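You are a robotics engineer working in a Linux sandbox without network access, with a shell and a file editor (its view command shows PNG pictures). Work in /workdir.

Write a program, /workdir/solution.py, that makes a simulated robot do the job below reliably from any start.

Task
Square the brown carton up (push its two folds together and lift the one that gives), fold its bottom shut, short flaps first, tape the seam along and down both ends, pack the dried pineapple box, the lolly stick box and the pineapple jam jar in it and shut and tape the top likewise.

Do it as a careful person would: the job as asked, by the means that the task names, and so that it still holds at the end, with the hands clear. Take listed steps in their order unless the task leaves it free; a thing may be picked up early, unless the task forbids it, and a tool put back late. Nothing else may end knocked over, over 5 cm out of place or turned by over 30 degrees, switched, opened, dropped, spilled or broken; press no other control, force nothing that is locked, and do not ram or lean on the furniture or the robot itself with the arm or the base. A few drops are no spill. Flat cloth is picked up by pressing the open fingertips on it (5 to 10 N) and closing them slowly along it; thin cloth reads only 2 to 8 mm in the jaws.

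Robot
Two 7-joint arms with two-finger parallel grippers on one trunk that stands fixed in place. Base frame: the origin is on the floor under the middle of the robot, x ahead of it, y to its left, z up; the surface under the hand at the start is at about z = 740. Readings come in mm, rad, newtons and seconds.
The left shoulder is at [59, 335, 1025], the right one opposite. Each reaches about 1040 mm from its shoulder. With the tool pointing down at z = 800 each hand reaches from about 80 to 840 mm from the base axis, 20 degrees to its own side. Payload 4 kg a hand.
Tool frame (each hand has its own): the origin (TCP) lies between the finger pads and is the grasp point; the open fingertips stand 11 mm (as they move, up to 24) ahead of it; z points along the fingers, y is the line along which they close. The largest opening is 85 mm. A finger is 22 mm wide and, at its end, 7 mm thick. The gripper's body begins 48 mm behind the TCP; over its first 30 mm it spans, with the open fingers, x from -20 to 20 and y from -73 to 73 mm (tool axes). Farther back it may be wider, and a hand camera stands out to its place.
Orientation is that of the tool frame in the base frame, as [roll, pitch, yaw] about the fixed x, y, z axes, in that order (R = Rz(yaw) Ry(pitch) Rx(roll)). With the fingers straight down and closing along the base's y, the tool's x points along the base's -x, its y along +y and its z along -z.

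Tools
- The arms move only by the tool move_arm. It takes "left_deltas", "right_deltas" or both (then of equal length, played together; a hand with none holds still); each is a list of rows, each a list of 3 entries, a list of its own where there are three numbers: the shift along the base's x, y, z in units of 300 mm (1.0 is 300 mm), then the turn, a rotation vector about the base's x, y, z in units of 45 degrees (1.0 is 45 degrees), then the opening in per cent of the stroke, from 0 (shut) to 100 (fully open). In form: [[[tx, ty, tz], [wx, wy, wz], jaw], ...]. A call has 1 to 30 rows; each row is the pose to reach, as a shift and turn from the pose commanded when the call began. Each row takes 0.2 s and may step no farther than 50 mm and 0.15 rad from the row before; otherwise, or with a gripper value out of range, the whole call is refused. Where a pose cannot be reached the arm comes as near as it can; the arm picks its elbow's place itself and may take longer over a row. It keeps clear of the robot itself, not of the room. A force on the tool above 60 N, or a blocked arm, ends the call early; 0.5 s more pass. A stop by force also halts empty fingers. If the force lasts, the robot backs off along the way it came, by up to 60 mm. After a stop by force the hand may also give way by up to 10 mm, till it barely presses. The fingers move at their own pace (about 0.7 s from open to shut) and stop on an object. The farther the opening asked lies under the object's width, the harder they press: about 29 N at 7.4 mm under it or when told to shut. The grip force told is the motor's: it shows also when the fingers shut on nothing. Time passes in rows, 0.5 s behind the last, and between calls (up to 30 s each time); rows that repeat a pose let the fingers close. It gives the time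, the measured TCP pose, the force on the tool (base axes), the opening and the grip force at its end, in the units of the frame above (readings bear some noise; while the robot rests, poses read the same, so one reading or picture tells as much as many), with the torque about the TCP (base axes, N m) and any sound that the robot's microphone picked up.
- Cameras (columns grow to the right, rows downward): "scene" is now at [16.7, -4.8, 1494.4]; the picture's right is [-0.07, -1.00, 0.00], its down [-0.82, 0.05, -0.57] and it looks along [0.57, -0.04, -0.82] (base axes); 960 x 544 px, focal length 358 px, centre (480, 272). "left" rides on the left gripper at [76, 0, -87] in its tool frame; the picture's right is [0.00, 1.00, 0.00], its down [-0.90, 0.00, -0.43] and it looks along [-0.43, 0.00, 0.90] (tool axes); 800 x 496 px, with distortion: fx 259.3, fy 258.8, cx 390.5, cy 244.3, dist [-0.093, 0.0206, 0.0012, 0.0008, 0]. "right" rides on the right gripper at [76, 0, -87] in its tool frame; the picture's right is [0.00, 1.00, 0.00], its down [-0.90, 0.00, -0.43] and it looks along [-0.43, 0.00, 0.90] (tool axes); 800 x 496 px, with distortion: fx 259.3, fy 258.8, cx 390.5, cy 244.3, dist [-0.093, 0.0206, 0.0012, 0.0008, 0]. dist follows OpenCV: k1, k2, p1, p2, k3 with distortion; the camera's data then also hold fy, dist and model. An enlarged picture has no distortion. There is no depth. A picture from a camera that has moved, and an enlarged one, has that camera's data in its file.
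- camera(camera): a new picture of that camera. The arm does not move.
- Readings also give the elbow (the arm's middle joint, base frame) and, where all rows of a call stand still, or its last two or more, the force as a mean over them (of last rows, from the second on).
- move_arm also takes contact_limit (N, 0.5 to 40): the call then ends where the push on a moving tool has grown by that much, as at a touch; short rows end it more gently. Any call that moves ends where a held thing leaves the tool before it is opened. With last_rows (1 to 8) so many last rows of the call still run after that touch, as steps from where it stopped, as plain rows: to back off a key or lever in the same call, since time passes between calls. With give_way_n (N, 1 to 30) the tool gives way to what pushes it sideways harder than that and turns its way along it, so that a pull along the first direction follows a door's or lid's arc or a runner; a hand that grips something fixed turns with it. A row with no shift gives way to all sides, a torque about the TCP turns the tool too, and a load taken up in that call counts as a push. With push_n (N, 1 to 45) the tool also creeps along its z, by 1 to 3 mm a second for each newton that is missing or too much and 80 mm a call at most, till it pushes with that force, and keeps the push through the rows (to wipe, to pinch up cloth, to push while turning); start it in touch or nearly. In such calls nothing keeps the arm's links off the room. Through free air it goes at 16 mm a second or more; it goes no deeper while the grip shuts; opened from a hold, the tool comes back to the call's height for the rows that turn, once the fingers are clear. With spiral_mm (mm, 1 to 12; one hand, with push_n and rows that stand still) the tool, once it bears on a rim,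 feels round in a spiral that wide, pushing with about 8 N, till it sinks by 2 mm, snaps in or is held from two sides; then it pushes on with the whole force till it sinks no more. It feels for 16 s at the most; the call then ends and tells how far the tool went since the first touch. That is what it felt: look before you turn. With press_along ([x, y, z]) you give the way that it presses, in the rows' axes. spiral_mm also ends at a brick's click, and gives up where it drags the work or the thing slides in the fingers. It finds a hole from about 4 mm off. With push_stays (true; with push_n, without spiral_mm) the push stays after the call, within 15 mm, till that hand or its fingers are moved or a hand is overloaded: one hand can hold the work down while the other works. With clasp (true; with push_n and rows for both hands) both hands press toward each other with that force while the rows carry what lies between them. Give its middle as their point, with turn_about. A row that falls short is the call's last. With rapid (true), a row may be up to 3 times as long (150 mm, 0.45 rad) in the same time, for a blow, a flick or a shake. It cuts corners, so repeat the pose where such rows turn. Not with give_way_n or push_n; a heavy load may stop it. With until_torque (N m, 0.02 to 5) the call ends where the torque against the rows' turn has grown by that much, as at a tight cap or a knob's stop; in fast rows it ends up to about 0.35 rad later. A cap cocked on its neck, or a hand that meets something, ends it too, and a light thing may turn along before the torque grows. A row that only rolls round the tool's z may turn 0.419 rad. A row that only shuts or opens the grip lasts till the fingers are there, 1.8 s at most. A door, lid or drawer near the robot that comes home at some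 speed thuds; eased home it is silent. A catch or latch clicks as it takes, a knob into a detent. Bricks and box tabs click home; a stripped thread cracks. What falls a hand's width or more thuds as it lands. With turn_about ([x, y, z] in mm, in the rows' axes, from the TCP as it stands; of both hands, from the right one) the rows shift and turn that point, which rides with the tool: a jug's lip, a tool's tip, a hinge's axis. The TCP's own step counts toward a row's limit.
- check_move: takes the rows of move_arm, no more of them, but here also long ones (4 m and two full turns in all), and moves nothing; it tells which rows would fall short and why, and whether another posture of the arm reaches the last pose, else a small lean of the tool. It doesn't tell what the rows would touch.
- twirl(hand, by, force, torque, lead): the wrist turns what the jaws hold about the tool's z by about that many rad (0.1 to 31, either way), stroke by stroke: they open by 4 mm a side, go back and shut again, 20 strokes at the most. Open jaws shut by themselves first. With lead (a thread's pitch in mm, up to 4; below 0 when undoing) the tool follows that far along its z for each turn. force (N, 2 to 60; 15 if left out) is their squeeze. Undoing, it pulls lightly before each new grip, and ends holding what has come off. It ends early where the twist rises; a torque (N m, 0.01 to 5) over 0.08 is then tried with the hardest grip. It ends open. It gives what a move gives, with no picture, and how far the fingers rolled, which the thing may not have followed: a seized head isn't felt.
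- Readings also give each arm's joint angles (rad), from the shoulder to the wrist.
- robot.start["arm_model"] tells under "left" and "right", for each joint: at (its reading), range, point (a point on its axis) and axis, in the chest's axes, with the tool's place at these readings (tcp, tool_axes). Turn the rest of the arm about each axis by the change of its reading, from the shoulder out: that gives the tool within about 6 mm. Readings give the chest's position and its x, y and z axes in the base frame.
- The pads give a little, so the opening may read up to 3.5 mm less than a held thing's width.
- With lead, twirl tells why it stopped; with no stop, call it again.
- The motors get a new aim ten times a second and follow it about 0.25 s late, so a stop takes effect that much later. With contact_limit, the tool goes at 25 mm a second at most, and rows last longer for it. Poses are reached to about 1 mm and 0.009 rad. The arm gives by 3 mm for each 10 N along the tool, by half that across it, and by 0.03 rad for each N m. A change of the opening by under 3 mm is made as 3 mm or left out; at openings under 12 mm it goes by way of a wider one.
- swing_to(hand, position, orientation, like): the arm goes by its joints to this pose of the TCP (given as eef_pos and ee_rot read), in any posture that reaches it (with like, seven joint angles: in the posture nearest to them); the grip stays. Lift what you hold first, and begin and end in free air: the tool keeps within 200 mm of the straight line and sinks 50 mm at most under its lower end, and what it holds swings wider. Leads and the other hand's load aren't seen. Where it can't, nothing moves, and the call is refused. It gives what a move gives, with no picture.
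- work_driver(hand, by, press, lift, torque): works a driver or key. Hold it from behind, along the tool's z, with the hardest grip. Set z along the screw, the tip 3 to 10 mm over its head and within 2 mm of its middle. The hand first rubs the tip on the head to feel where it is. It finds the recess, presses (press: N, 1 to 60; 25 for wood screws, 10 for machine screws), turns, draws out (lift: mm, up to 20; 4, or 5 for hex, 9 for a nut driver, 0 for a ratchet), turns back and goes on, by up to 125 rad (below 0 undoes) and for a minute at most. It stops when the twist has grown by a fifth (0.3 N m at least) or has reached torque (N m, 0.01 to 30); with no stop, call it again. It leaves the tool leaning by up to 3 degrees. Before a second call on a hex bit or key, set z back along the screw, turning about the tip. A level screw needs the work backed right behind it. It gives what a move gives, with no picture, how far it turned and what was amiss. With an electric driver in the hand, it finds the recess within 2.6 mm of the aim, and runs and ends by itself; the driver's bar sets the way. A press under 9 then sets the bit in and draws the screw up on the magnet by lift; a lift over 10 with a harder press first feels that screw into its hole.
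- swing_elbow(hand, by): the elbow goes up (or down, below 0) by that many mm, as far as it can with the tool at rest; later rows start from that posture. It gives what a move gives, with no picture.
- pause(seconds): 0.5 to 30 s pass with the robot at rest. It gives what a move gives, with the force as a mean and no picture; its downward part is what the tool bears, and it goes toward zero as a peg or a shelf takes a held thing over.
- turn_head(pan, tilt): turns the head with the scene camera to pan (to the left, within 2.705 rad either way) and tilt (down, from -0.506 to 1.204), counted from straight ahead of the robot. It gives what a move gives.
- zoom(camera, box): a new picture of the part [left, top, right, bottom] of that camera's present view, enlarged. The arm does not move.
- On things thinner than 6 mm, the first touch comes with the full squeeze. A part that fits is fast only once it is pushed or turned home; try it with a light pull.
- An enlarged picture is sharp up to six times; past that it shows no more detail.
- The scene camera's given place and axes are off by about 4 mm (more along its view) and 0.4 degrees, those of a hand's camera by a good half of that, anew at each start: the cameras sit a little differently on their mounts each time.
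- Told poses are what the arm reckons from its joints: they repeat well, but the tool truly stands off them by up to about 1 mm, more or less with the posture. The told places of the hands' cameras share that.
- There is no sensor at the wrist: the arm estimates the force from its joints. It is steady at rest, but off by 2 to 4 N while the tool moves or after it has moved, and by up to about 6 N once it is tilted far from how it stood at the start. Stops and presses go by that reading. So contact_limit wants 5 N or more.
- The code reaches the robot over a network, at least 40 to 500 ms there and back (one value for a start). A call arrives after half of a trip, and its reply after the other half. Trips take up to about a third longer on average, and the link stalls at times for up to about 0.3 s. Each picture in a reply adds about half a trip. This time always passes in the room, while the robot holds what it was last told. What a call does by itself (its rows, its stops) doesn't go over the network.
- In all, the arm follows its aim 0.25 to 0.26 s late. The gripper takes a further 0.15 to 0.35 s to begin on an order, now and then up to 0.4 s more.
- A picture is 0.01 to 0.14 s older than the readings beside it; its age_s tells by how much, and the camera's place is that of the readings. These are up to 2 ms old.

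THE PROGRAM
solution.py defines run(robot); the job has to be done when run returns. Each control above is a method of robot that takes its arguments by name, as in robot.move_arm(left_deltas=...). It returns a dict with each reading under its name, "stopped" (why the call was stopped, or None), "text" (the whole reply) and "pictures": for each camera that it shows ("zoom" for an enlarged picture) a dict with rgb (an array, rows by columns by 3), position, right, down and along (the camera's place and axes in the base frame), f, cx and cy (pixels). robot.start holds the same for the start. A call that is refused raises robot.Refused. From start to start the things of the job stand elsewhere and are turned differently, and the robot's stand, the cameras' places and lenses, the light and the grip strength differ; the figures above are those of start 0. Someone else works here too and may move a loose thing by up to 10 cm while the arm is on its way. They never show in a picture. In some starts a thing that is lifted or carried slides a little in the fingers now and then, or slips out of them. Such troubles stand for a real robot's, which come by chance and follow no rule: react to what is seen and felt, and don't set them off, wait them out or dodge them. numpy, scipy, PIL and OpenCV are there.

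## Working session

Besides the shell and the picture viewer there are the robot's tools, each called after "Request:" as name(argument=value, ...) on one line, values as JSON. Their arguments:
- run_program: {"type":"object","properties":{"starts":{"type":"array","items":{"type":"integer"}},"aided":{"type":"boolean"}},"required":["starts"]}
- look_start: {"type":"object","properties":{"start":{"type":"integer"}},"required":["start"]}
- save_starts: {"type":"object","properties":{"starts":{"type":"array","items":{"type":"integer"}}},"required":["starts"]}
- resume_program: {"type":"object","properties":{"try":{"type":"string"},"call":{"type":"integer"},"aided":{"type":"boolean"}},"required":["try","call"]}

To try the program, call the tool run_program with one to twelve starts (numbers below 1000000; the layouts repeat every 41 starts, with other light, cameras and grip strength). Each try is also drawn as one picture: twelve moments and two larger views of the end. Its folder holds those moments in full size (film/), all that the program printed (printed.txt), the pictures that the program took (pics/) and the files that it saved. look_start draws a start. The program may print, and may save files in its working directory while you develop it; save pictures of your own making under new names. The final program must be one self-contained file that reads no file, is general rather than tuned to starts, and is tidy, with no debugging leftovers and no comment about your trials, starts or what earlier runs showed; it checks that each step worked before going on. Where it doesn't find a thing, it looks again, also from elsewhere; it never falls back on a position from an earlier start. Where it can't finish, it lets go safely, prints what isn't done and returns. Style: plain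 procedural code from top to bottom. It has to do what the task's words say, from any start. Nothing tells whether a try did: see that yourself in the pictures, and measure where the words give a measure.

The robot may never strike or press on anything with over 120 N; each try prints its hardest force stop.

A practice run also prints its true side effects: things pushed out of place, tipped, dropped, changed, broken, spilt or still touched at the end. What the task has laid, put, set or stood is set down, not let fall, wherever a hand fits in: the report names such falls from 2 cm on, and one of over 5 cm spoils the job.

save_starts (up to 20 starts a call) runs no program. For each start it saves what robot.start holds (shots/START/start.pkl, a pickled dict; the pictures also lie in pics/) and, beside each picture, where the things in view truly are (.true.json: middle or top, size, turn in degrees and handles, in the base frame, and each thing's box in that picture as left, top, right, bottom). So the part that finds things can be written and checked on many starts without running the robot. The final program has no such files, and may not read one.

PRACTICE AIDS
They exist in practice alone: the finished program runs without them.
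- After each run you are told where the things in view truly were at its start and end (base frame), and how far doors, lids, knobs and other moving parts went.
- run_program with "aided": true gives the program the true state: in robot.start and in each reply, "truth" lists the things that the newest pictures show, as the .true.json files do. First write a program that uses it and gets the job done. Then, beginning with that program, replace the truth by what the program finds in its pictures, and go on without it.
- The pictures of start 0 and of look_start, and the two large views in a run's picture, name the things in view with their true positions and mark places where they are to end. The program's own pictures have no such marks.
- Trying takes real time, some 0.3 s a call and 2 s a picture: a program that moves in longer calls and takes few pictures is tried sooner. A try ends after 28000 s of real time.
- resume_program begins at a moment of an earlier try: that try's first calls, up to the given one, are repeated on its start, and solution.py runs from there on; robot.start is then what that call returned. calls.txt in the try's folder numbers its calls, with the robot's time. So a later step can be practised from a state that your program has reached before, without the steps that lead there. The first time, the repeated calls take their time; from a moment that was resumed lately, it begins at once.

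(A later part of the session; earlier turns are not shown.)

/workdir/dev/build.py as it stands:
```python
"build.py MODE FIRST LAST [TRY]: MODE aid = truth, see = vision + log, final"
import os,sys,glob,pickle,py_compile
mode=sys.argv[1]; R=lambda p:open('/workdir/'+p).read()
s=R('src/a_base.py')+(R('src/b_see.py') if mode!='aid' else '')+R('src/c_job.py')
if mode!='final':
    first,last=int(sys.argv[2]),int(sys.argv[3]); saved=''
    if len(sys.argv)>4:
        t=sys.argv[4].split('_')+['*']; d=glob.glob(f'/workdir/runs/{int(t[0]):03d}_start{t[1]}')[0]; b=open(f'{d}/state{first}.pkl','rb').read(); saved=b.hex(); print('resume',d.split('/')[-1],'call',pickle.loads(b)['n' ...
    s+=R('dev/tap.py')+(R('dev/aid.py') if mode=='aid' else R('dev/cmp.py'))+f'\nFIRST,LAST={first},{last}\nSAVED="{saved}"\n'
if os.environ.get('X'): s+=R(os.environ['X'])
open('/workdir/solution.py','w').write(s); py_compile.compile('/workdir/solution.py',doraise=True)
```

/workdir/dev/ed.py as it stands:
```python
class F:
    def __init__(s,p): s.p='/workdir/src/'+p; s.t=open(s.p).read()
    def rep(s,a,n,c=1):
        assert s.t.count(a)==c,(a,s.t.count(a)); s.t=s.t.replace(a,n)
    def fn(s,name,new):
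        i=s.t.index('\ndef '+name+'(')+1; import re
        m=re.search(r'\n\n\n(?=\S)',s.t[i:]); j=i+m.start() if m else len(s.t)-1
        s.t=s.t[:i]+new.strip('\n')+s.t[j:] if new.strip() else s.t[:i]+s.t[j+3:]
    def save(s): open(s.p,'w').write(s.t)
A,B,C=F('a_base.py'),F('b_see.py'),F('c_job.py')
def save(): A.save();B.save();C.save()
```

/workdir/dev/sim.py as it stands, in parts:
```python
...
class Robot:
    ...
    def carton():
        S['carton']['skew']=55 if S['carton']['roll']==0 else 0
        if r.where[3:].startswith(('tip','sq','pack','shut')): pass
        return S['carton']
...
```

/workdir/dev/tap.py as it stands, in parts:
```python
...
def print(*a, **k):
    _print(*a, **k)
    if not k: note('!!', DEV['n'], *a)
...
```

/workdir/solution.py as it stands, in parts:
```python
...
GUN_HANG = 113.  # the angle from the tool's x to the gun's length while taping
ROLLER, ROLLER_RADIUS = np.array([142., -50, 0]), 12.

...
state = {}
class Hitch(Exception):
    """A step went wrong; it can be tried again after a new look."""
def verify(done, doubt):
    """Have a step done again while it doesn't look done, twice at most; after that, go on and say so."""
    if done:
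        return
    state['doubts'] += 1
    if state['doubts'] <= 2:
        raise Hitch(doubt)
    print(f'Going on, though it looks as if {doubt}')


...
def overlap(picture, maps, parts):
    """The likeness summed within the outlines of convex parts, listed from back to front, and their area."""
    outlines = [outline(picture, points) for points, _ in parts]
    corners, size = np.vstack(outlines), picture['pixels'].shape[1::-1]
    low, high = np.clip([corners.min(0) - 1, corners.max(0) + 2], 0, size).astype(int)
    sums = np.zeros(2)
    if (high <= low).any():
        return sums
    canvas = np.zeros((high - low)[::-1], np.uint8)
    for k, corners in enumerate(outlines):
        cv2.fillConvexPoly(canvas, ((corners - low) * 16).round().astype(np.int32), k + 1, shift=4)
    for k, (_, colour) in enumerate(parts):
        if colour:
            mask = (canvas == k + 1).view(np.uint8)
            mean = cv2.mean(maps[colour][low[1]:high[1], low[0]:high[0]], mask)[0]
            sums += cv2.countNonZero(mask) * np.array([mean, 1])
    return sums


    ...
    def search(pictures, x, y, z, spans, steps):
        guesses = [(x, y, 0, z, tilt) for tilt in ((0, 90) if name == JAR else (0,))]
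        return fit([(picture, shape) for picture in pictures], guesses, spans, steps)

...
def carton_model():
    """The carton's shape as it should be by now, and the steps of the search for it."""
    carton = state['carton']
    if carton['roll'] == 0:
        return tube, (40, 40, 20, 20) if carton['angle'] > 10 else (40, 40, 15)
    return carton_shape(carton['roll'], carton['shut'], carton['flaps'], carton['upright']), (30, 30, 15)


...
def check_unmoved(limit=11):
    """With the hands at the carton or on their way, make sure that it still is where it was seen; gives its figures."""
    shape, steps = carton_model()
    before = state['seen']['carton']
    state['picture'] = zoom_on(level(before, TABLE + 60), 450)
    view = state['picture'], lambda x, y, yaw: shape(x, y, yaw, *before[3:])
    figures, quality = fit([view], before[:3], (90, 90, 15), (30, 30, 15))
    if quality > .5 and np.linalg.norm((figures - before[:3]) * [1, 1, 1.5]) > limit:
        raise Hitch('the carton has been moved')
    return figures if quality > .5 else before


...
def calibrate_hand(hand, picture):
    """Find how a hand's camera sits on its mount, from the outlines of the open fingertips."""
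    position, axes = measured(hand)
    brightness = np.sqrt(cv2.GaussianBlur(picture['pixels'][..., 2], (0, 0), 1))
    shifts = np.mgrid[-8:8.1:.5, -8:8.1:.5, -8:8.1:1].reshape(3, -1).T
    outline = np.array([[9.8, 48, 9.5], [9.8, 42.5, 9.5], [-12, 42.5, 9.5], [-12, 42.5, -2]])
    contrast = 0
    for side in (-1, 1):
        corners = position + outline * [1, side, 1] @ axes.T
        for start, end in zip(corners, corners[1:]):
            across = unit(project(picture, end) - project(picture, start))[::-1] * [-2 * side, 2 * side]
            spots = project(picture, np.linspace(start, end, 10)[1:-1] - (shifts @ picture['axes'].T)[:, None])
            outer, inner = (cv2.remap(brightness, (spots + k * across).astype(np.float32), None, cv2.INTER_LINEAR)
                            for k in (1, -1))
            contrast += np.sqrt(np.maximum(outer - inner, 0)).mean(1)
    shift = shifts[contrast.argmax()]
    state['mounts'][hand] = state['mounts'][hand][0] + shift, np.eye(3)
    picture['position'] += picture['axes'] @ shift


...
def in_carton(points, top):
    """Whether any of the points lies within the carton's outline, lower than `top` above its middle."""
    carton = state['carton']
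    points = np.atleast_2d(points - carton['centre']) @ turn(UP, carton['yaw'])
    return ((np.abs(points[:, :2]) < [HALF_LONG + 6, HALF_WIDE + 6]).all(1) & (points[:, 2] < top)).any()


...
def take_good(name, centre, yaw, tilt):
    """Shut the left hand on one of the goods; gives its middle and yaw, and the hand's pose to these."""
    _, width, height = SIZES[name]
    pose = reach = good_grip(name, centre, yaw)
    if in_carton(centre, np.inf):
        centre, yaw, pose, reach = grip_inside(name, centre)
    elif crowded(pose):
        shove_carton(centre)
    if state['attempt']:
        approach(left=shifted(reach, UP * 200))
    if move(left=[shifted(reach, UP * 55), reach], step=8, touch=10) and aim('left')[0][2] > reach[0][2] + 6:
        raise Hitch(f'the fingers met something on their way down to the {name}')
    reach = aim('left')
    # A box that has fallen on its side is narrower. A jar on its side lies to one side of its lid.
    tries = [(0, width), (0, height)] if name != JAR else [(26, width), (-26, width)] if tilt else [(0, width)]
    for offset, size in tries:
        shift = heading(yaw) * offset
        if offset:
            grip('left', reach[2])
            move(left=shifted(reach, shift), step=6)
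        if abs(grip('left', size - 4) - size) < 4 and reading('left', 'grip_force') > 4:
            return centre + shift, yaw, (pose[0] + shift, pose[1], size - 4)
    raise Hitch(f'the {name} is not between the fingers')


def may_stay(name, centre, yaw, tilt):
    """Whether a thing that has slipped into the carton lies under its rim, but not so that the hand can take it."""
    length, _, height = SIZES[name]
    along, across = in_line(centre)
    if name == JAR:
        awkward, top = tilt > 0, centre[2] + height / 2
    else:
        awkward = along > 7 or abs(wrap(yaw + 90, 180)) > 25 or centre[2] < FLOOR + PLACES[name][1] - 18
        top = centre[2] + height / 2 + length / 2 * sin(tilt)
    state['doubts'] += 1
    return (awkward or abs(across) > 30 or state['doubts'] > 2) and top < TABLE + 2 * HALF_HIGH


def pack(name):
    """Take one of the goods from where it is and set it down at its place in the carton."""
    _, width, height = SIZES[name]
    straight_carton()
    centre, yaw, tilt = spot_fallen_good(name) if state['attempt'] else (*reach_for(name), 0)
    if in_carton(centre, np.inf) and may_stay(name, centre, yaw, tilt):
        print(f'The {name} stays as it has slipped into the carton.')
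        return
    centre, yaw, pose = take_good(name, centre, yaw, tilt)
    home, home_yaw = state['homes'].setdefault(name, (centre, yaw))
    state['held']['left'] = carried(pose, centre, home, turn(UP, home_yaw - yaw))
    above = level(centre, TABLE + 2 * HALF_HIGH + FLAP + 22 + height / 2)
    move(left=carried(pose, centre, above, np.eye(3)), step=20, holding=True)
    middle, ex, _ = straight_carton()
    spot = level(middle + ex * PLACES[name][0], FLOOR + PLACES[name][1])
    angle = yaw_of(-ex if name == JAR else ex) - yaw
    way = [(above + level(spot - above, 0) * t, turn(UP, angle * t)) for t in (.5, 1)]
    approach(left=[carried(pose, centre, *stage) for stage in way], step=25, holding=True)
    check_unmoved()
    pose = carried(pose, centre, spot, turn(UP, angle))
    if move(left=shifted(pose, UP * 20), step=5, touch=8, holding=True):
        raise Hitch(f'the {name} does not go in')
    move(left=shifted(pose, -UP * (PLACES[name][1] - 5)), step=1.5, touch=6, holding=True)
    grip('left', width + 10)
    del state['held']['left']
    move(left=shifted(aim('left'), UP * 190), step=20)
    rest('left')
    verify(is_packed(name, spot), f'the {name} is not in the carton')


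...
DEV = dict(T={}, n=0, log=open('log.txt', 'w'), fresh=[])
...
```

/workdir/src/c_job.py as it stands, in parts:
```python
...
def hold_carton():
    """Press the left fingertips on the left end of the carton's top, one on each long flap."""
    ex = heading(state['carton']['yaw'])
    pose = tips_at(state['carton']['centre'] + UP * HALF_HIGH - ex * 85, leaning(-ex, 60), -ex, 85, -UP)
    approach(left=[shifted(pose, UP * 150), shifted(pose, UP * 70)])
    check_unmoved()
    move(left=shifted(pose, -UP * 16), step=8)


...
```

Request:
run_program(starts=[216,218,235], aided=true)

```text
start 216: the program ran to its end; ended at 1043 s after 441 calls; force stops 0; side effects: none; picture: runs/069_start216/film.png
truly, at the start (base frame, mm): brown carton middle [510.0, -239.0, 742.0], turned -127.0 degrees; dried pineapple box middle [528.0, 177.0, 764.0], turned -160.0 degrees; brown carton inside top [477.0, -214.0, 823.0], turned -127.0 degrees; lolly stick box middle [499.0, 258.0, 759.0], turned -160.0 degrees; pineapple jam jar middle [555.0, 102.0, 774.0], turned -160.0 degrees; teal goods tray middle [526.0, 182.0, 745.0], turned -160.0 degrees; brown carton back wall middle [415.0, -368.0, 751.0], turned to 178.0 degrees (shut 90.0, open 0.0); brown carton back bottom flap middle [344.0, -314.0, 751.0], turned to 0.0 degrees (shut 90.0, open 0.0); brown carton back top flap middle [486.0, -421.0, 751.0], turned to 0.0 degrees (shut 90.0, open 0.0); brown carton left wall middle [528.0, -215.0, 748.0], turned to 2.0 degrees (shut 90.0, open 0.0); brown carton front bottom flap middle [439.0, -186.0, 742.0], turned to 0.0 degrees (shut 90.0, open 0.0); brown carton left bottom flap middle [460.0, -164.0, 748.0], turned to 0.0 degrees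 (shut 90.0, open 0.0); brown carton front top flap middle [582.0, -293.0, 742.0], turned to 0.0 degrees (shut 90.0, open 0.0); brown carton left top flap middle [597.0, -266.0, 748.0], turned to 0.0 degrees (shut 90.0, open 0.0); red tape gun middle [447.0, -639.0, 769.0], turned 8.0 degrees; carton leaflet middle [812.0, -262.0, 873.0], turned -89.0 degrees
truly, at the end (base frame, mm): brown carton middle [511.0, -200.0, 790.0], turned -90.0 degrees; lolly stick box middle [426.0, -237.0, 802.0], turned -90.0 degrees; pineapple jam jar middle [427.0, -135.0, 777.0], turned 12.0 degrees; brown carton right top flap middle [428.0, -273.0, 834.0], turned to 90.0 degrees (shut 90.0, open 0.0); brown carton right wall middle [429.0, -314.0, 790.0], turned to 88.2 degrees (shut 90.0, open 0.0); brown carton back top flap middle [388.0, -204.0, 838.0], turned to 90.3 degrees (shut 90.0, open 0.0); brown carton front top flap middle [470.0, -199.0, 838.0], turned to 90.3 degrees (shut 90.0, open 0.0); red tape gun middle [439.0, -638.0, 769.0], turned 0.0 degrees; brown carton back wall middle [347.0, -204.0, 790.0], turned to 91.8 degrees (shut 90.0, open 0.0); brown carton left top flap middle [431.0, -131.0, 834.0], turned to 90.0 degrees (shut 90.0, open 0.0); brown carton back bottom flap middle [388.0, -204.0, 742.0], turned to 90.0 degrees (shut 90.0, open 0.0)
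truly, parts that move: brown carton back wall turns from 90 (shut) to 0 (open) degrees: 178 at the start, 49.7 to 178 on the way, 91.8 at the end; brown carton back bottom flap turns from 90 (shut) to 0 (open) degrees: 0 at the start, 0 to 90.3 on the way, 90 at the end; brown carton back top flap turns from 90 (shut) to 0 (open) degrees: 0 at the start, -1.8 to 90.3 on the way, 90.3 at the end; brown carton left wall turns from 90 (shut) to 0 (open) degrees: 2 at the start, 2 to 130.3 on the way, 88.2 at the end; brown carton front bottom flap turns from 90 (shut) to 0 (open) degrees: 0 at the start, 0 to 90.4 on the way, 90 at the end; brown carton left bottom flap turns from 90 (shut) to 0 (open) degrees: 0 at the start, 0 to 94.5 on the way, 89.7 at the end; brown carton front top flap turns from 90 (shut) to 0 (open) degrees: 0 at the start, -1.5 to 90.4 on the way, 90.3 at the end; brown carton left top flap turns from 90 (shut) to 0 (open) degrees: 0 at the start, 0 to 93.6 on the way, 90 at the end
OFFSET gun
OFFSET dried pineapple box
OFFSET lolly stick box
OFFSET pineapple jam jar
== end 441 1041.3 C[ 429. -202.  790.] y-90 t90 p88 bb90 bt90 fb90 ft90 lb90 lt90 rb90 rt90

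start 218: the program ran to its end; ended at 1239 s after 448 calls; force stops 0; side effects: none; picture: runs/069_start218/film.png
truly, at the start (base frame, mm): brown carton middle [401.0, -220.0, 742.0], turned -90.0 degrees; dried pineapple box middle [412.0, 42.0, 764.0], turned -109.0 degrees; brown carton inside top [358.0, -220.0, 823.0], turned -90.0 degrees; lolly stick box middle [331.0, 69.0, 759.0], turned -109.0 degrees; pineapple jam jar middle [488.0, 16.0, 774.0], turned -109.0 degrees; teal goods tray middle [407.0, 43.0, 745.0], turned -109.0 degrees; brown carton back wall middle [401.0, -380.0, 751.0], turned to 178.0 degrees (shut 90.0, open 0.0); brown carton back top flap middle [489.0, -380.0, 751.0], turned to 0.0 degrees (shut 90.0, open 0.0); brown carton back bottom flap middle [312.0, -380.0, 751.0], turned to 0.0 degrees (shut 90.0, open 0.0); brown carton left wall middle [401.0, -190.0, 748.0], turned to 2.0 degrees (shut 90.0, open 0.0); brown carton front top flap middle [489.0, -220.0, 742.0], turned to 0.0 degrees (shut 90.0, open 0.0); brown carton left top flap middle [486.0, -190.0, 748.0], turned to 0.0 degrees (shut 90.0, open 0.0); brown carton front bottom flap middle [312.0, -220.0, 742.0], turned to 0.0 degrees (shut 90.0, open 0.0); brown carton left bottom flap middle [316.0, -190.0, 748.0], turned to 0.0 degrees (shut 90.0, open 0.0); red tape gun middle [410.0, -640.0, 769.0], turned 10.0 degrees; carton leaflet middle [760.0, -300.0, 873.0], turned -90.0 degrees
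truly, at the end (base frame, mm): brown carton middle [512.0, -255.0, 790.0], turned -90.0 degrees; lolly stick box middle [428.0, -296.0, 802.0], turned 90.0 degrees; pineapple jam jar middle [428.0, -191.0, 777.0], turned 73.0 degrees; brown carton right top flap middle [428.0, -328.0, 834.0], turned to 90.0 degrees (shut 90.0, open 0.0); brown carton right wall middle [429.0, -369.0, 790.0], turned to 88.1 degrees (shut 90.0, open 0.0); brown carton back top flap middle [389.0, -259.0, 838.0], turned to 90.3 degrees (shut 90.0, open 0.0); brown carton front top flap middle [471.0, -255.0, 838.0], turned to 90.3 degrees (shut 90.0, open 0.0); brown carton left top flap middle [431.0, -186.0, 834.0], turned to 90.0 degrees (shut 90.0, open 0.0); brown carton back wall middle [348.0, -259.0, 790.0], turned to 91.9 degrees (shut 90.0, open 0.0); brown carton right bottom flap middle [428.0, -328.0, 745.0], turned to 89.7 degrees (shut 90.0, open 0.0); red tape gun middle [409.0, -639.0, 769.0], turned 11.0 degrees; brown carton left wall middle [430.0, -145.0, 790.0], turned to 88.1 degrees (shut 90.0, open 0.0); carton leaflet middle [760.0, -300.0, 873.0], turned -90.0 degrees
truly, parts that move: brown carton back wall turns from 90 (shut) to 0 (open) degrees: 178 at the start, 49.4 to 178 on the way, 91.9 at the end; brown carton back top flap turns from 90 (shut) to 0 (open) degrees: 0 at the start, -0.9 to 90.3 on the way, 90.3 at the end; brown carton back bottom flap turns from 90 (shut) to 0 (open) degrees: 0 at the start, -1.5 to 90.3 on the way, 90 at the end; brown carton left wall turns from 90 (shut) to 0 (open) degrees: 2 at the start, 2 to 130.6 on the way, 88.1 at the end; brown carton front top flap turns from 90 (shut) to 0 (open) degrees: 0 at the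 start, -2 to 90.4 on the way, 90.3 at the end; brown carton left top flap turns from 90 (shut) to 0 (open) degrees: 0 at the start, 0 to 94.1 on the way, 90 at the end; brown carton front bottom flap turns from 90 (shut) to 0 (open) degrees: 0 at the start, -1 to 90.4 on the way, 90 at the end; brown carton left bottom flap turns from 90 (shut) to 0 (open) degrees: 0 at the start, 0 to 93.9 on the way, 89.7 at the end
OFFSET gun
OFFSET dried pineapple box
OFFSET lolly stick box
OFFSET pineapple jam jar
== end 448 1238.2 C[ 430. -257.  790.] y-90 t90 p88 bb90 bt90 fb90 ft90 lb90 lt90 rb90 rt90

start 235: the program ran to its end; ended at 1120 s after 464 calls; force stops 0; side effects: none; picture: runs/069_start235/film.png
truly, at the start (base frame, mm): brown carton middle [503.0, -144.0, 742.0], turned -113.0 degrees; dried pineapple box middle [461.0, 169.0, 764.0], turned 142.0 degrees; brown carton inside top [464.0, -128.0, 823.0], turned -113.0 degrees; lolly stick box middle [514.0, 236.0, 759.0], turned 142.0 degrees; pineapple jam jar middle [411.0, 107.0, 774.0], turned 142.0 degrees; brown carton back top flap middle [523.0, -326.0, 751.0], turned to 0.0 degrees (shut 90.0, open 0.0); brown carton back wall middle [441.0, -292.0, 751.0], turned to 178.0 degrees (shut 90.0, open 0.0); teal goods tray middle [464.0, 173.0, 745.0], turned 142.0 degrees; brown carton front top flap middle [585.0, -178.0, 742.0], turned to 0.0 degrees (shut 90.0, open 0.0); brown carton left top flap middle [593.0, -149.0, 748.0], turned to 0.0 degrees (shut 90.0, open 0.0); brown carton back bottom flap middle [359.0, -258.0, 751.0], turned to 0.0 degrees (shut 90.0, open 0.0); brown carton left wall middle [514.0, -116.0, 748.0], turned to 2.0 degrees (shut 90.0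, open 0.0); brown carton front bottom flap middle [421.0, -110.0, 742.0], turned to 0.0 degrees (shut 90.0, open 0.0); carton leaflet middle [810.0, -226.0, 873.0], turned -81.0 degrees; brown carton left bottom flap middle [436.0, -84.0, 748.0], turned to 0.0 degrees (shut 90.0, open 0.0); red tape gun middle [489.0, -621.0, 769.0], turned 25.0 degrees
truly, at the end (base frame, mm): brown carton middle [511.0, -200.0, 790.0], turned -90.0 degrees; lolly stick box middle [426.0, -239.0, 802.0], turned -89.0 degrees; pineapple jam jar middle [426.0, -133.0, 777.0], turned -26.0 degrees; brown carton right top flap middle [427.0, -274.0, 834.0], turned to 90.0 degrees (shut 90.0, open 0.0); brown carton right wall middle [429.0, -315.0, 790.0], turned to 87.6 degrees (shut 90.0, open 0.0); brown carton back top flap middle [388.0, -206.0, 838.0], turned to 90.3 degrees (shut 90.0, open 0.0); brown carton front top flap middle [470.0, -200.0, 838.0], turned to 90.3 degrees (shut 90.0, open 0.0); red tape gun middle [488.0, -620.0, 769.0], turned 25.0 degrees; brown carton right bottom flap middle [427.0, -274.0, 745.0], turned to 89.7 degrees (shut 90.0, open 0.0); brown carton back wall middle [347.0, -205.0, 790.0], turned to 92.4 degrees (shut 90.0, open 0.0); brown carton left top flap middle [431.0, -132.0, 834.0], turned to 90.0 degrees (shut 90.0, open 0.0)
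truly, parts that move: brown carton back top flap turns from 90 (shut) to 0 (open) degrees: 0 at the start, -1.1 to 90.3 on the way, 90.3 at the end; brown carton back wall turns from 90 (shut) to 0 (open) degrees: 178 at the start, 49.2 to 178 on the way, 92.4 at the end; brown carton front top flap turns from 90 (shut) to 0 (open) degrees: 0 at the start, -1.8 to 90.4 on the way, 90.3 at the end; brown carton left top flap turns from 90 (shut) to 0 (open) degrees: 0 at the start, 0 to 94.5 on the way, 90 at the end; brown carton back bottom flap turns from 90 (shut) to 0 (open) degrees: 0 at the start, -1.2 to 90.3 on the way, 90 at the end; brown carton left wall turns from 90 (shut) to 0 (open) degrees: 2 at the start, 2 to 130.8 on the way, 87.6 at the end; brown carton front bottom flap turns from 90 (shut) to 0 (open) degrees: 0 at the start, -0.9 to 90.4 on the way, 90 at the end; brown carton left bottom flap turns from 90 (shut) to 0 (open) degrees: 0 at the start, 0 to 94.1 on the way, 89.7 at the end
OFFSET gun
OFFSET dried pineapple box
While trying to pack the dried pineapple box: the fingers met something on their way down to the dried pineapple box
OFFSET lolly stick box
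OFFSET pineapple jam jar
== end 464 1119.3 C[ 429.  -202.5  790. ] y-90 t90 p88 bb90 bt90 fb90 ft90 lb90 lt90 rb90 rt90
```

```bash
cd /workdir; for s in 216 218 235; do echo "== $s"; grep -E "FIT (follow_carton|pack is_packed|reach_for look_closer)|^!!" runs/069_start$s/log.txt | sed -E 's/FIT //; s/check_unmoved//; s/ +/ /g' | cut -c1-120; done
```

```text
== 216
71 follow_carton [ 432.8 -197.6 -89.3] q0.73 err[ 2.8 1.9 -1.3]
77 follow_carton [ 435.3 -197.7 -89.6] q0.64 err[ 1.8 1.3 -1.6]
84 follow_carton [ 433.4 -196.2 -88.9] q0.95 err[ 0.9 2.3 -0.9]
!! 156 OFFSET gun
!! 236 OFFSET dried pineapple box
238 reach_for look_closer [527.1 176.2 20.9] q0.55 err[ 99.1 376.2 -69.1]
240 reach_for look_closer [526.8 177.1 19.4] q0.56 err[ 98.8 377.1 -70.6]
255 pack is_packed [ 429.6 -157.3 -88.2 766.7] q0.54 err[ -0.4 3.7 0.8 766.7]
!! 258 OFFSET lolly stick box
260 reach_for look_closer [499.7 257.3 19.8] q0.17 err[ 71.7 457.3 -70.2]
262 reach_for look_closer [498.6 257.1 19.7] q0.66 err[ 70.6 457.1 -70.3]
276 pack is_packed [ 431.9 -162.4 -89.8 803.9] q0.50 err[ 0.9 -1.4 -0.8 803.9]
!! 279 OFFSET pineapple jam jar
281 reach_for look_closer [557.2 104.1] q0.99 err[129.2 304.1]
283 reach_for look_closer [557. 104.1] q0.99 err[129. 304.1]
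300 pack is_packed [ 435.3 -267. -93.8 820. ] q1.00 err[ 4.3 0. 74.2 820. ]
311 follow_carton [ 428.4 -198.5 -88.5] q0.56 err[0.4 1.5 1.5]
317 follow_carton [ 429.8 -199.8 -89.7] q0.57 err[1.8 0.2 0.3]
325 follow_carton [ 429.3 -198.1 -89.4] q0.94 err[1.3 1.9 0.6]
!! 441 == end 441 1041.3 C[ 429. -202. 790.] y-90 t90 p88 bb90 bt90 fb90 ft90 lb90 lt90 rb90 rt90
== 218
70 follow_carton [ 429.7 -260. -90.5] q0.66 err[ 1.2 -0.5 -0.5]
76 follow_carton [ 430.7 -260.5 -90.1] q0.55 err[-0.8 -1. -0.1]
83 follow_carton [ 431.2 -258.9 -90.2] q0.93 err[-0.3 0.6 -0.2]
!! 155 OFFSET gun
!! 234 OFFSET dried pineapple box
236 reach_for look_closer [ 411.6 41.2 -109. ] q0.51 err[-18.4 297.2 -19. ]
238 reach_for look_closer [ 411.9 40.7 -108.9] q0.58 err[-18.1 296.7 -18.9]
253 pack is_packed [ 432. -217.8 -90. 773.7] q0.58 err[ -0. 0.2 -0. 773.7]
!! 256 OFFSET lolly stick box
258 reach_for look_closer [ 330.7 67.1 -108.8] q0.59 err[-99.3 323.1 -18.8]
260 reach_for look_closer [ 331.2 67.6 -108.6] q0.63 err[-98.8 323.6 -18.6]
274 pack is_packed [ 431.9 -216. -90.1 802.9] q0.50 err[ -0.1 1. -0.1 802.9]
!! 277 OFFSET pineapple jam jar
279 reach_for look_closer [489. 14.9] q1.00 err[ 59. 270.9]
281 reach_for look_closer [488.9 14.8] q1.00 err[ 58.9 270.8]
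298 pack is_packed [ 434.8 -323.2 -128.5 818.6] q1.00 err[ 2.8 -1.2 -21.5 818.6]
309 follow_carton [ 429.5 -256.1 -89.3] q0.50 err[-0.5 -0.1 0.7]
315 follow_carton [ 430.8 -257.4 -90.3] q0.48 err[ 0.8 -1.4 -0.3]
322 follow_carton [ 430.2 -256.2 -90.3] q0.93 err[ 0.2 -0.2 -0.3]
!! 448 == end 448 1238.2 C[ 430. -257. 790.] y-90 t90 p88 bb90 bt90 fb90 ft90 lb90 lt90 rb90 rt90
== 235
66 follow_carton [ 430.6 -205.2 -89.1] q0.77 err[ 2.6 -1.2 -1.1]
72 follow_carton [ 432.2 -205.1 -88.8] q0.62 err[ 1.2 -2.1 -0.8]
80 follow_carton [ 431.6 -203.2 -89.4] q0.93 err[ 1.6 0.3 -1.4]
!! 152 OFFSET gun
!! 231 OFFSET dried pineapple box
233 reach_for look_closer [450.4 133.8 12.5] q-0.21 err[ 20.4 333.8 -77.5]
!! 234 While trying to pack the dried pineapple box: the fingers met something on their way down to the dried pineapple 
268 pack is_packed [ 432.7 -158.1 -88.5 756.4] q0.40 err[ -0.3 3.9 0.5 756.4]
!! 271 OFFSET lolly stick box
273 reach_for look_closer [515.9 235. -38.7] q0.70 err[ 85.9 435. 51.3]
275 reach_for look_closer [515.7 235.3 -38.7] q0.38 err[ 85.7 435.3 51.3]
289 pack is_packed [ 436.7 -164.4 -88.5 801.3] q0.50 err[ 3.7 -1.4 0.5 801.3]
!! 292 OFFSET pineapple jam jar
294 reach_for look_closer [413. 107.4] q0.99 err[-17. 307.4]
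296 reach_for look_closer [412.8 107.3] q0.98 err[-17.2 307.3]
313 pack is_packed [ 438.7 -273.7 -93.8 810.3] q0.95 err[ 4.7 -3.7 -68.8 810.3]
324 follow_carton [ 431.4 -201.6 -88.8] q0.61 err[ 1.4 -1.6 1.2]
330 follow_carton [ 432.7 -203.1 -89.8] q0.57 err[ 2.7 -3.1 0.2]
338 follow_carton [ 432.7 -199.8 -89.8] q0.92 err[2.7 0.2 0.2]
!! 464 == end 464 1119.3 C[ 429. -202.5 790. ] y-90 t90 p88 bb90 bt90 fb90 ft90 lb90 lt90 rb90 rt90
```

```bash
cd /workdir && python3 - <<'E'
import glob,re,numpy as np,collections
Q=collections.defaultdict(list)
for f in sorted(glob.glob('runs/06[3-9]_start*/log.txt')):
    for l in open(f):
        m=re.match(r'(\d+) FIT (\S+) (look_closer|check_unmoved) \[([^\]]*)\] q(\S+)',l)
        if m: Q[m[2],m[3],len(m[4].split())].append((float(m[5]),f[5:-8],m[1]))
for k,v in Q.items():
    v.sort(); print(k,len(v),'median',v[len(v)//2][0],v[:5])
E
python3 - <<'E'
from PIL import Image
import glob
f=[p for p in sorted(glob.glob('/workdir/runs/069_start235/pics/*left.png'))]
print(f[:8])
E
```

```text
('seize_gun', 'look_closer', 3) 175 median 1.0 [(-1.0, '063_start126', '131'), (0.0, '066_start156', '337'), (0.63, '063_start124', '186'), (0.68, '063_start124', '160'), (0.72, '063_start124', '241')]
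('square_up', 'check_unmoved', 3) 40 median 0.92 [(0.87, '066_start156', '39'), (0.89, '064_start135', '29'), (0.89, '064_start136', '29'), (0.89, '069_start218', '29'), (0.9, '064_start137', '40')]
('tip_over', 'check_unmoved', 3) 98 median 0.96 [(0.9, '066_start156', '210'), (0.91, '066_start156', '197'), (0.92, '064_start137', '211'), (0.92, '065_start177', '46'), (0.93, '064_start136', '46')]
('shut_flaps', 'check_unmoved', 3) 50 median 0.96 [(0.8, '066_start156', '299'), (0.84, '066_start155', '277'), (0.85, '063_start123', '294'), (0.85, '063_start126', '348'), (0.85, '063_start128', '280')]
('hold_carton', 'check_unmoved', 3) 112 median 0.89 [(0.81, '066_start156', '413'), (0.82, '066_start156', '107'), (0.83, '063_start123', '112'), (0.83, '063_start123', '335'), (0.83, '063_start127', '335')]
('swivel', 'check_unmoved', 3) 132 median 0.98 [(0.67, '064_start136', '188'), (0.68, '064_start136', '174'), (0.68, '064_start136', '181'), (0.68, '064_start136', '195'), (0.69, '064_start136', '160')]
('take_good', 'look_closer', 3) 20 median 0.59 [(0.07, '063_start128', '223'), (0.19, '063_start124', '312'), (0.29, '063_start124', '331'), (0.36, '063_start128', '243'), (0.45, '063_start127', '237')]
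('pack', 'check_unmoved', 3) 88 median 0.81 [(0.67, '066_start156', '272'), (0.7, '063_start124', '338'), (0.7, '063_start132', '262'), (0.7, '066_start150', '319'), (0.7, '066_start155', '249')]
('take_good', 'look_closer', 2) 10 median -1.0 [(-1.0, '063_start124', '349'), (-1.0, '063_start126', '329'), (-1.0, '063_start128', '261'), (-1.0, '063_start130', '327'), (-1.0, '063_start132', '273')]
('reach_for', 'look_closer', 3) 41 median 0.56 [(-0.21, '069_start235', '233'), (-0.14, '066_start139', '231'), (0.08, '066_start151', '237'), (0.11, '066_start150', '296'), (0.16, '066_start150', '313')]
('reach_for', 'look_closer', 2) 20 median 0.99 [(0.92, '066_start156', '282'), (0.97, '065_start175', '502'), (0.98, '066_start147', '270'), (0.98, '066_start155', '260'), (0.98, '069_start235', '296')]
('fold_short_flaps', 'check_unmoved', 3) 15 median 0.97 [(0.85, '069_start216', '303'), (0.85, '069_start235', '316'), (0.87, '069_start218', '301'), (0.95, '067_start141', '71'), (0.97, '067_start123', '72')]
('follow_carton', 'check_unmoved', 3) 65 median 0.73 [(0.46, '067_start123', '124'), (0.48, '069_start218', '315'), (0.5, '069_start218', '309'), (0.53, '067_start123', '107'), (0.55, '067_start123', '155')]
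['/workdir/runs/069_start235/pics/000_left.png', '/workdir/runs/069_start235/pics/031_left.png', '/workdir/runs/069_start235/pics/276_left.png', '/workdir/runs/069_start235/pics/292_left.png', '/workdir/runs/069_start235/pics/295_left.png', '/workdir/runs/069_start235/pics/318_left.png', '/workdir/runs/069_start235/pics/320_left.png']
```

```bash
cd /workdir && python3 - <<'E'
exec(open('dev/ed.py').read())
B.rep("""    if quality > .5 and np.linalg.norm((figures - before[:3]) * [1, 1, 1.5]) > limit:
        raise Hitch('the carton has been moved')
    return figures if quality > .5 else before
""","""    if quality < .4:
        return before
    if np.linalg.norm((figures - before[:3]) * [1, 1, 1.5]) > limit:
        raise Hitch('the carton has been moved')
    return figures
""")
B.rep("""    outline = np.array([[9.8, 48, 9.5]""","""    fingertip = np.array([[9.8, 48, 9.5]""")
B.rep("position + outline * [1, side, 1]","position + fingertip * [1, side, 1]")
B.rep("""    for k, corners in enumerate(outlines):
        cv2.fillConvexPoly(canvas, ((corners - low) * 16)""","""    for k, polygon in enumerate(outlines):
        cv2.fillConvexPoly(canvas, ((polygon - low) * 16)""")
C.rep("""    state['doubts'] += 1
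    return (awkward""","""    return (awkward""")
C.rep("""    if in_carton(centre, np.inf) and may_stay(name, centre, yaw, tilt):
        print(f'The {name} stays as it has slipped into the carton.')
        return
""","""    if in_carton(centre, np.inf):
        state['doubts'] += 1
        if may_stay(name, centre, yaw, tilt):
            print(f'The {name} stays as it has slipped into the carton.')
            return
""")
save()
E
python3 dev/build.py final && cat > dev/lint.py <<'E'
import ast,builtins,re,collections
src=open('/workdir/solution.py').read(); t=ast.parse(src); L=src.split('\n')
print('lines',len(L),'long',[(i+1,len(l)) for i,l in enumerate(L) if len(l)>120])
loads=collections.Counter(n.id for n in ast.walk(t) if isinstance(n,ast.Name) and isinstance(n.ctx,ast.Load))
top=set()
for n in t.body:
    if isinstance(n,(ast.FunctionDef,ast.ClassDef)): top.add(n.name)
    elif isinstance(n,ast.Assign): top|={x.id for a in n.targets for x in ast.walk(a) if isinstance(x,ast.Name)}
    elif isinstance(n,(ast.Import,ast.ImportFrom)): top|={(a.asname or a.name) for a in n.names}
print('unused top',[n for n in top if not loads[n]])
for f in t.body:
    if isinstance(f,ast.FunctionDef):
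        st={n.id for n in ast.walk(f) if isinstance(n,ast.Name) and isinstance(n.ctx,ast.Store)}|{a.arg for a in ast.walk(f) if isinstance(a,ast.arg)}|{n.name for n in ast.walk(f) if isinstance(n,(ast.FunctionDef,ast.ExceptHandler)) and n is not f and n.name}
        ld={n.id for n in ast.walk(f) if isinstance(n,ast.Name) and isinstance(n.ctx,ast.Load)}
        un=st-ld-{'_'}; ud=ld-st-top-set(dir(builtins)); sh=st&top
        if un or ud or sh: print(f.name,'unused',un,'undefined',ud,'shadows',sh)
print('keys',collections.Counter(re.findall(r"state\['([^']+)'\]",src)))
print([l for l in L if re.search(r'truth|open\(|pickle|DEV|start \d|trial|TODO',l)])
E
python3 dev/lint.py; grep -n "#" solution.py | grep -v "# ----" | cut -c1-150
```

```text
lines 1543 long []
unused top ['ROLLER_RADIUS', 'run']
check_unmoved unused {'steps'} undefined set() shadows set()
keys Counter({'carton': 25, 'seen': 11, 'picture': 11, 'robot': 9, 'held': 9, 'park': 8, 'reply': 7, 'station': 7, 'doubts': 5, 'mounts': 5, 'aim': 4, 'attempt': 4, 'gun home': 4, 'rips': 3, 'view': 2, 'arm_model': 1, 'gun taken': 1, 'homes': 1})
[]
19:FULL_SQUEEZE = 7.4  # so far under a thing's width the fingers press with all their force
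21:HAND_LENGTH = 310.  # from the wrist to the TCP
24:# The carton: outer half sizes, the flaps' hinges from the middle of the walls, its card.
30:# The tape gun, along its length (u), to its left (v) and up (w) as it lies on the table.
32:GUN_HANG = 113.  # the angle from the tool's x to the gun's length while taping
37:# Their middles in the carton, along it and over its floor: the boxes lie one on the other.
39:# The steps of the search for each in x, y and yaw, and the likeness it has from close by.
42:# Colours: hue, how far the hue may differ, least saturation.
374:        # Card in the shade looks nearly orange, so on the carton more saturation is asked for.
626:    # The lid mirrors the lamps into a camera on its left.
1396:    # A box that has fallen on its side is narrower. A jar on its side lies to one side of its lid.
```

```bash
cd /workdir && python3 - <<'E'
exec(open('dev/ed.py').read())
A.rep("ROLLER, ROLLER_RADIUS = np.array([142., -50, 0]), 12.","ROLLER = np.array([142., -50, 0])")
B.rep("""    shape, steps = carton_model()
    before = state['seen']['carton']
""","""    shape, before = carton_model()[0], state['seen']['carton']
""")
save()
E
python3 dev/build.py final && python3 dev/lint.py | head -3 && cp solution.py final_v1.py && cp -r src src_ctx10c; python3 -c "print([(s,s%41) for s in (299,301,302,312,321,322,325,328,329,338)])"
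```

```text
lines 1542 long []
unused top ['run']
keys Counter({'carton': 25, 'seen': 11, 'picture': 11, 'robot': 9, 'held': 9, 'park': 8, 'reply': 7, 'station': 7, 'doubts': 5, 'mounts': 5, 'aim': 4, 'attempt': 4, 'gun home': 4, 'rips': 3, 'view': 2, 'arm_model': 1, 'gun taken': 1, 'homes': 1})
[(299, 12), (301, 14), (302, 15), (312, 25), (321, 34), (322, 35), (325, 38), (328, 0), (329, 1), (338, 10)]
```

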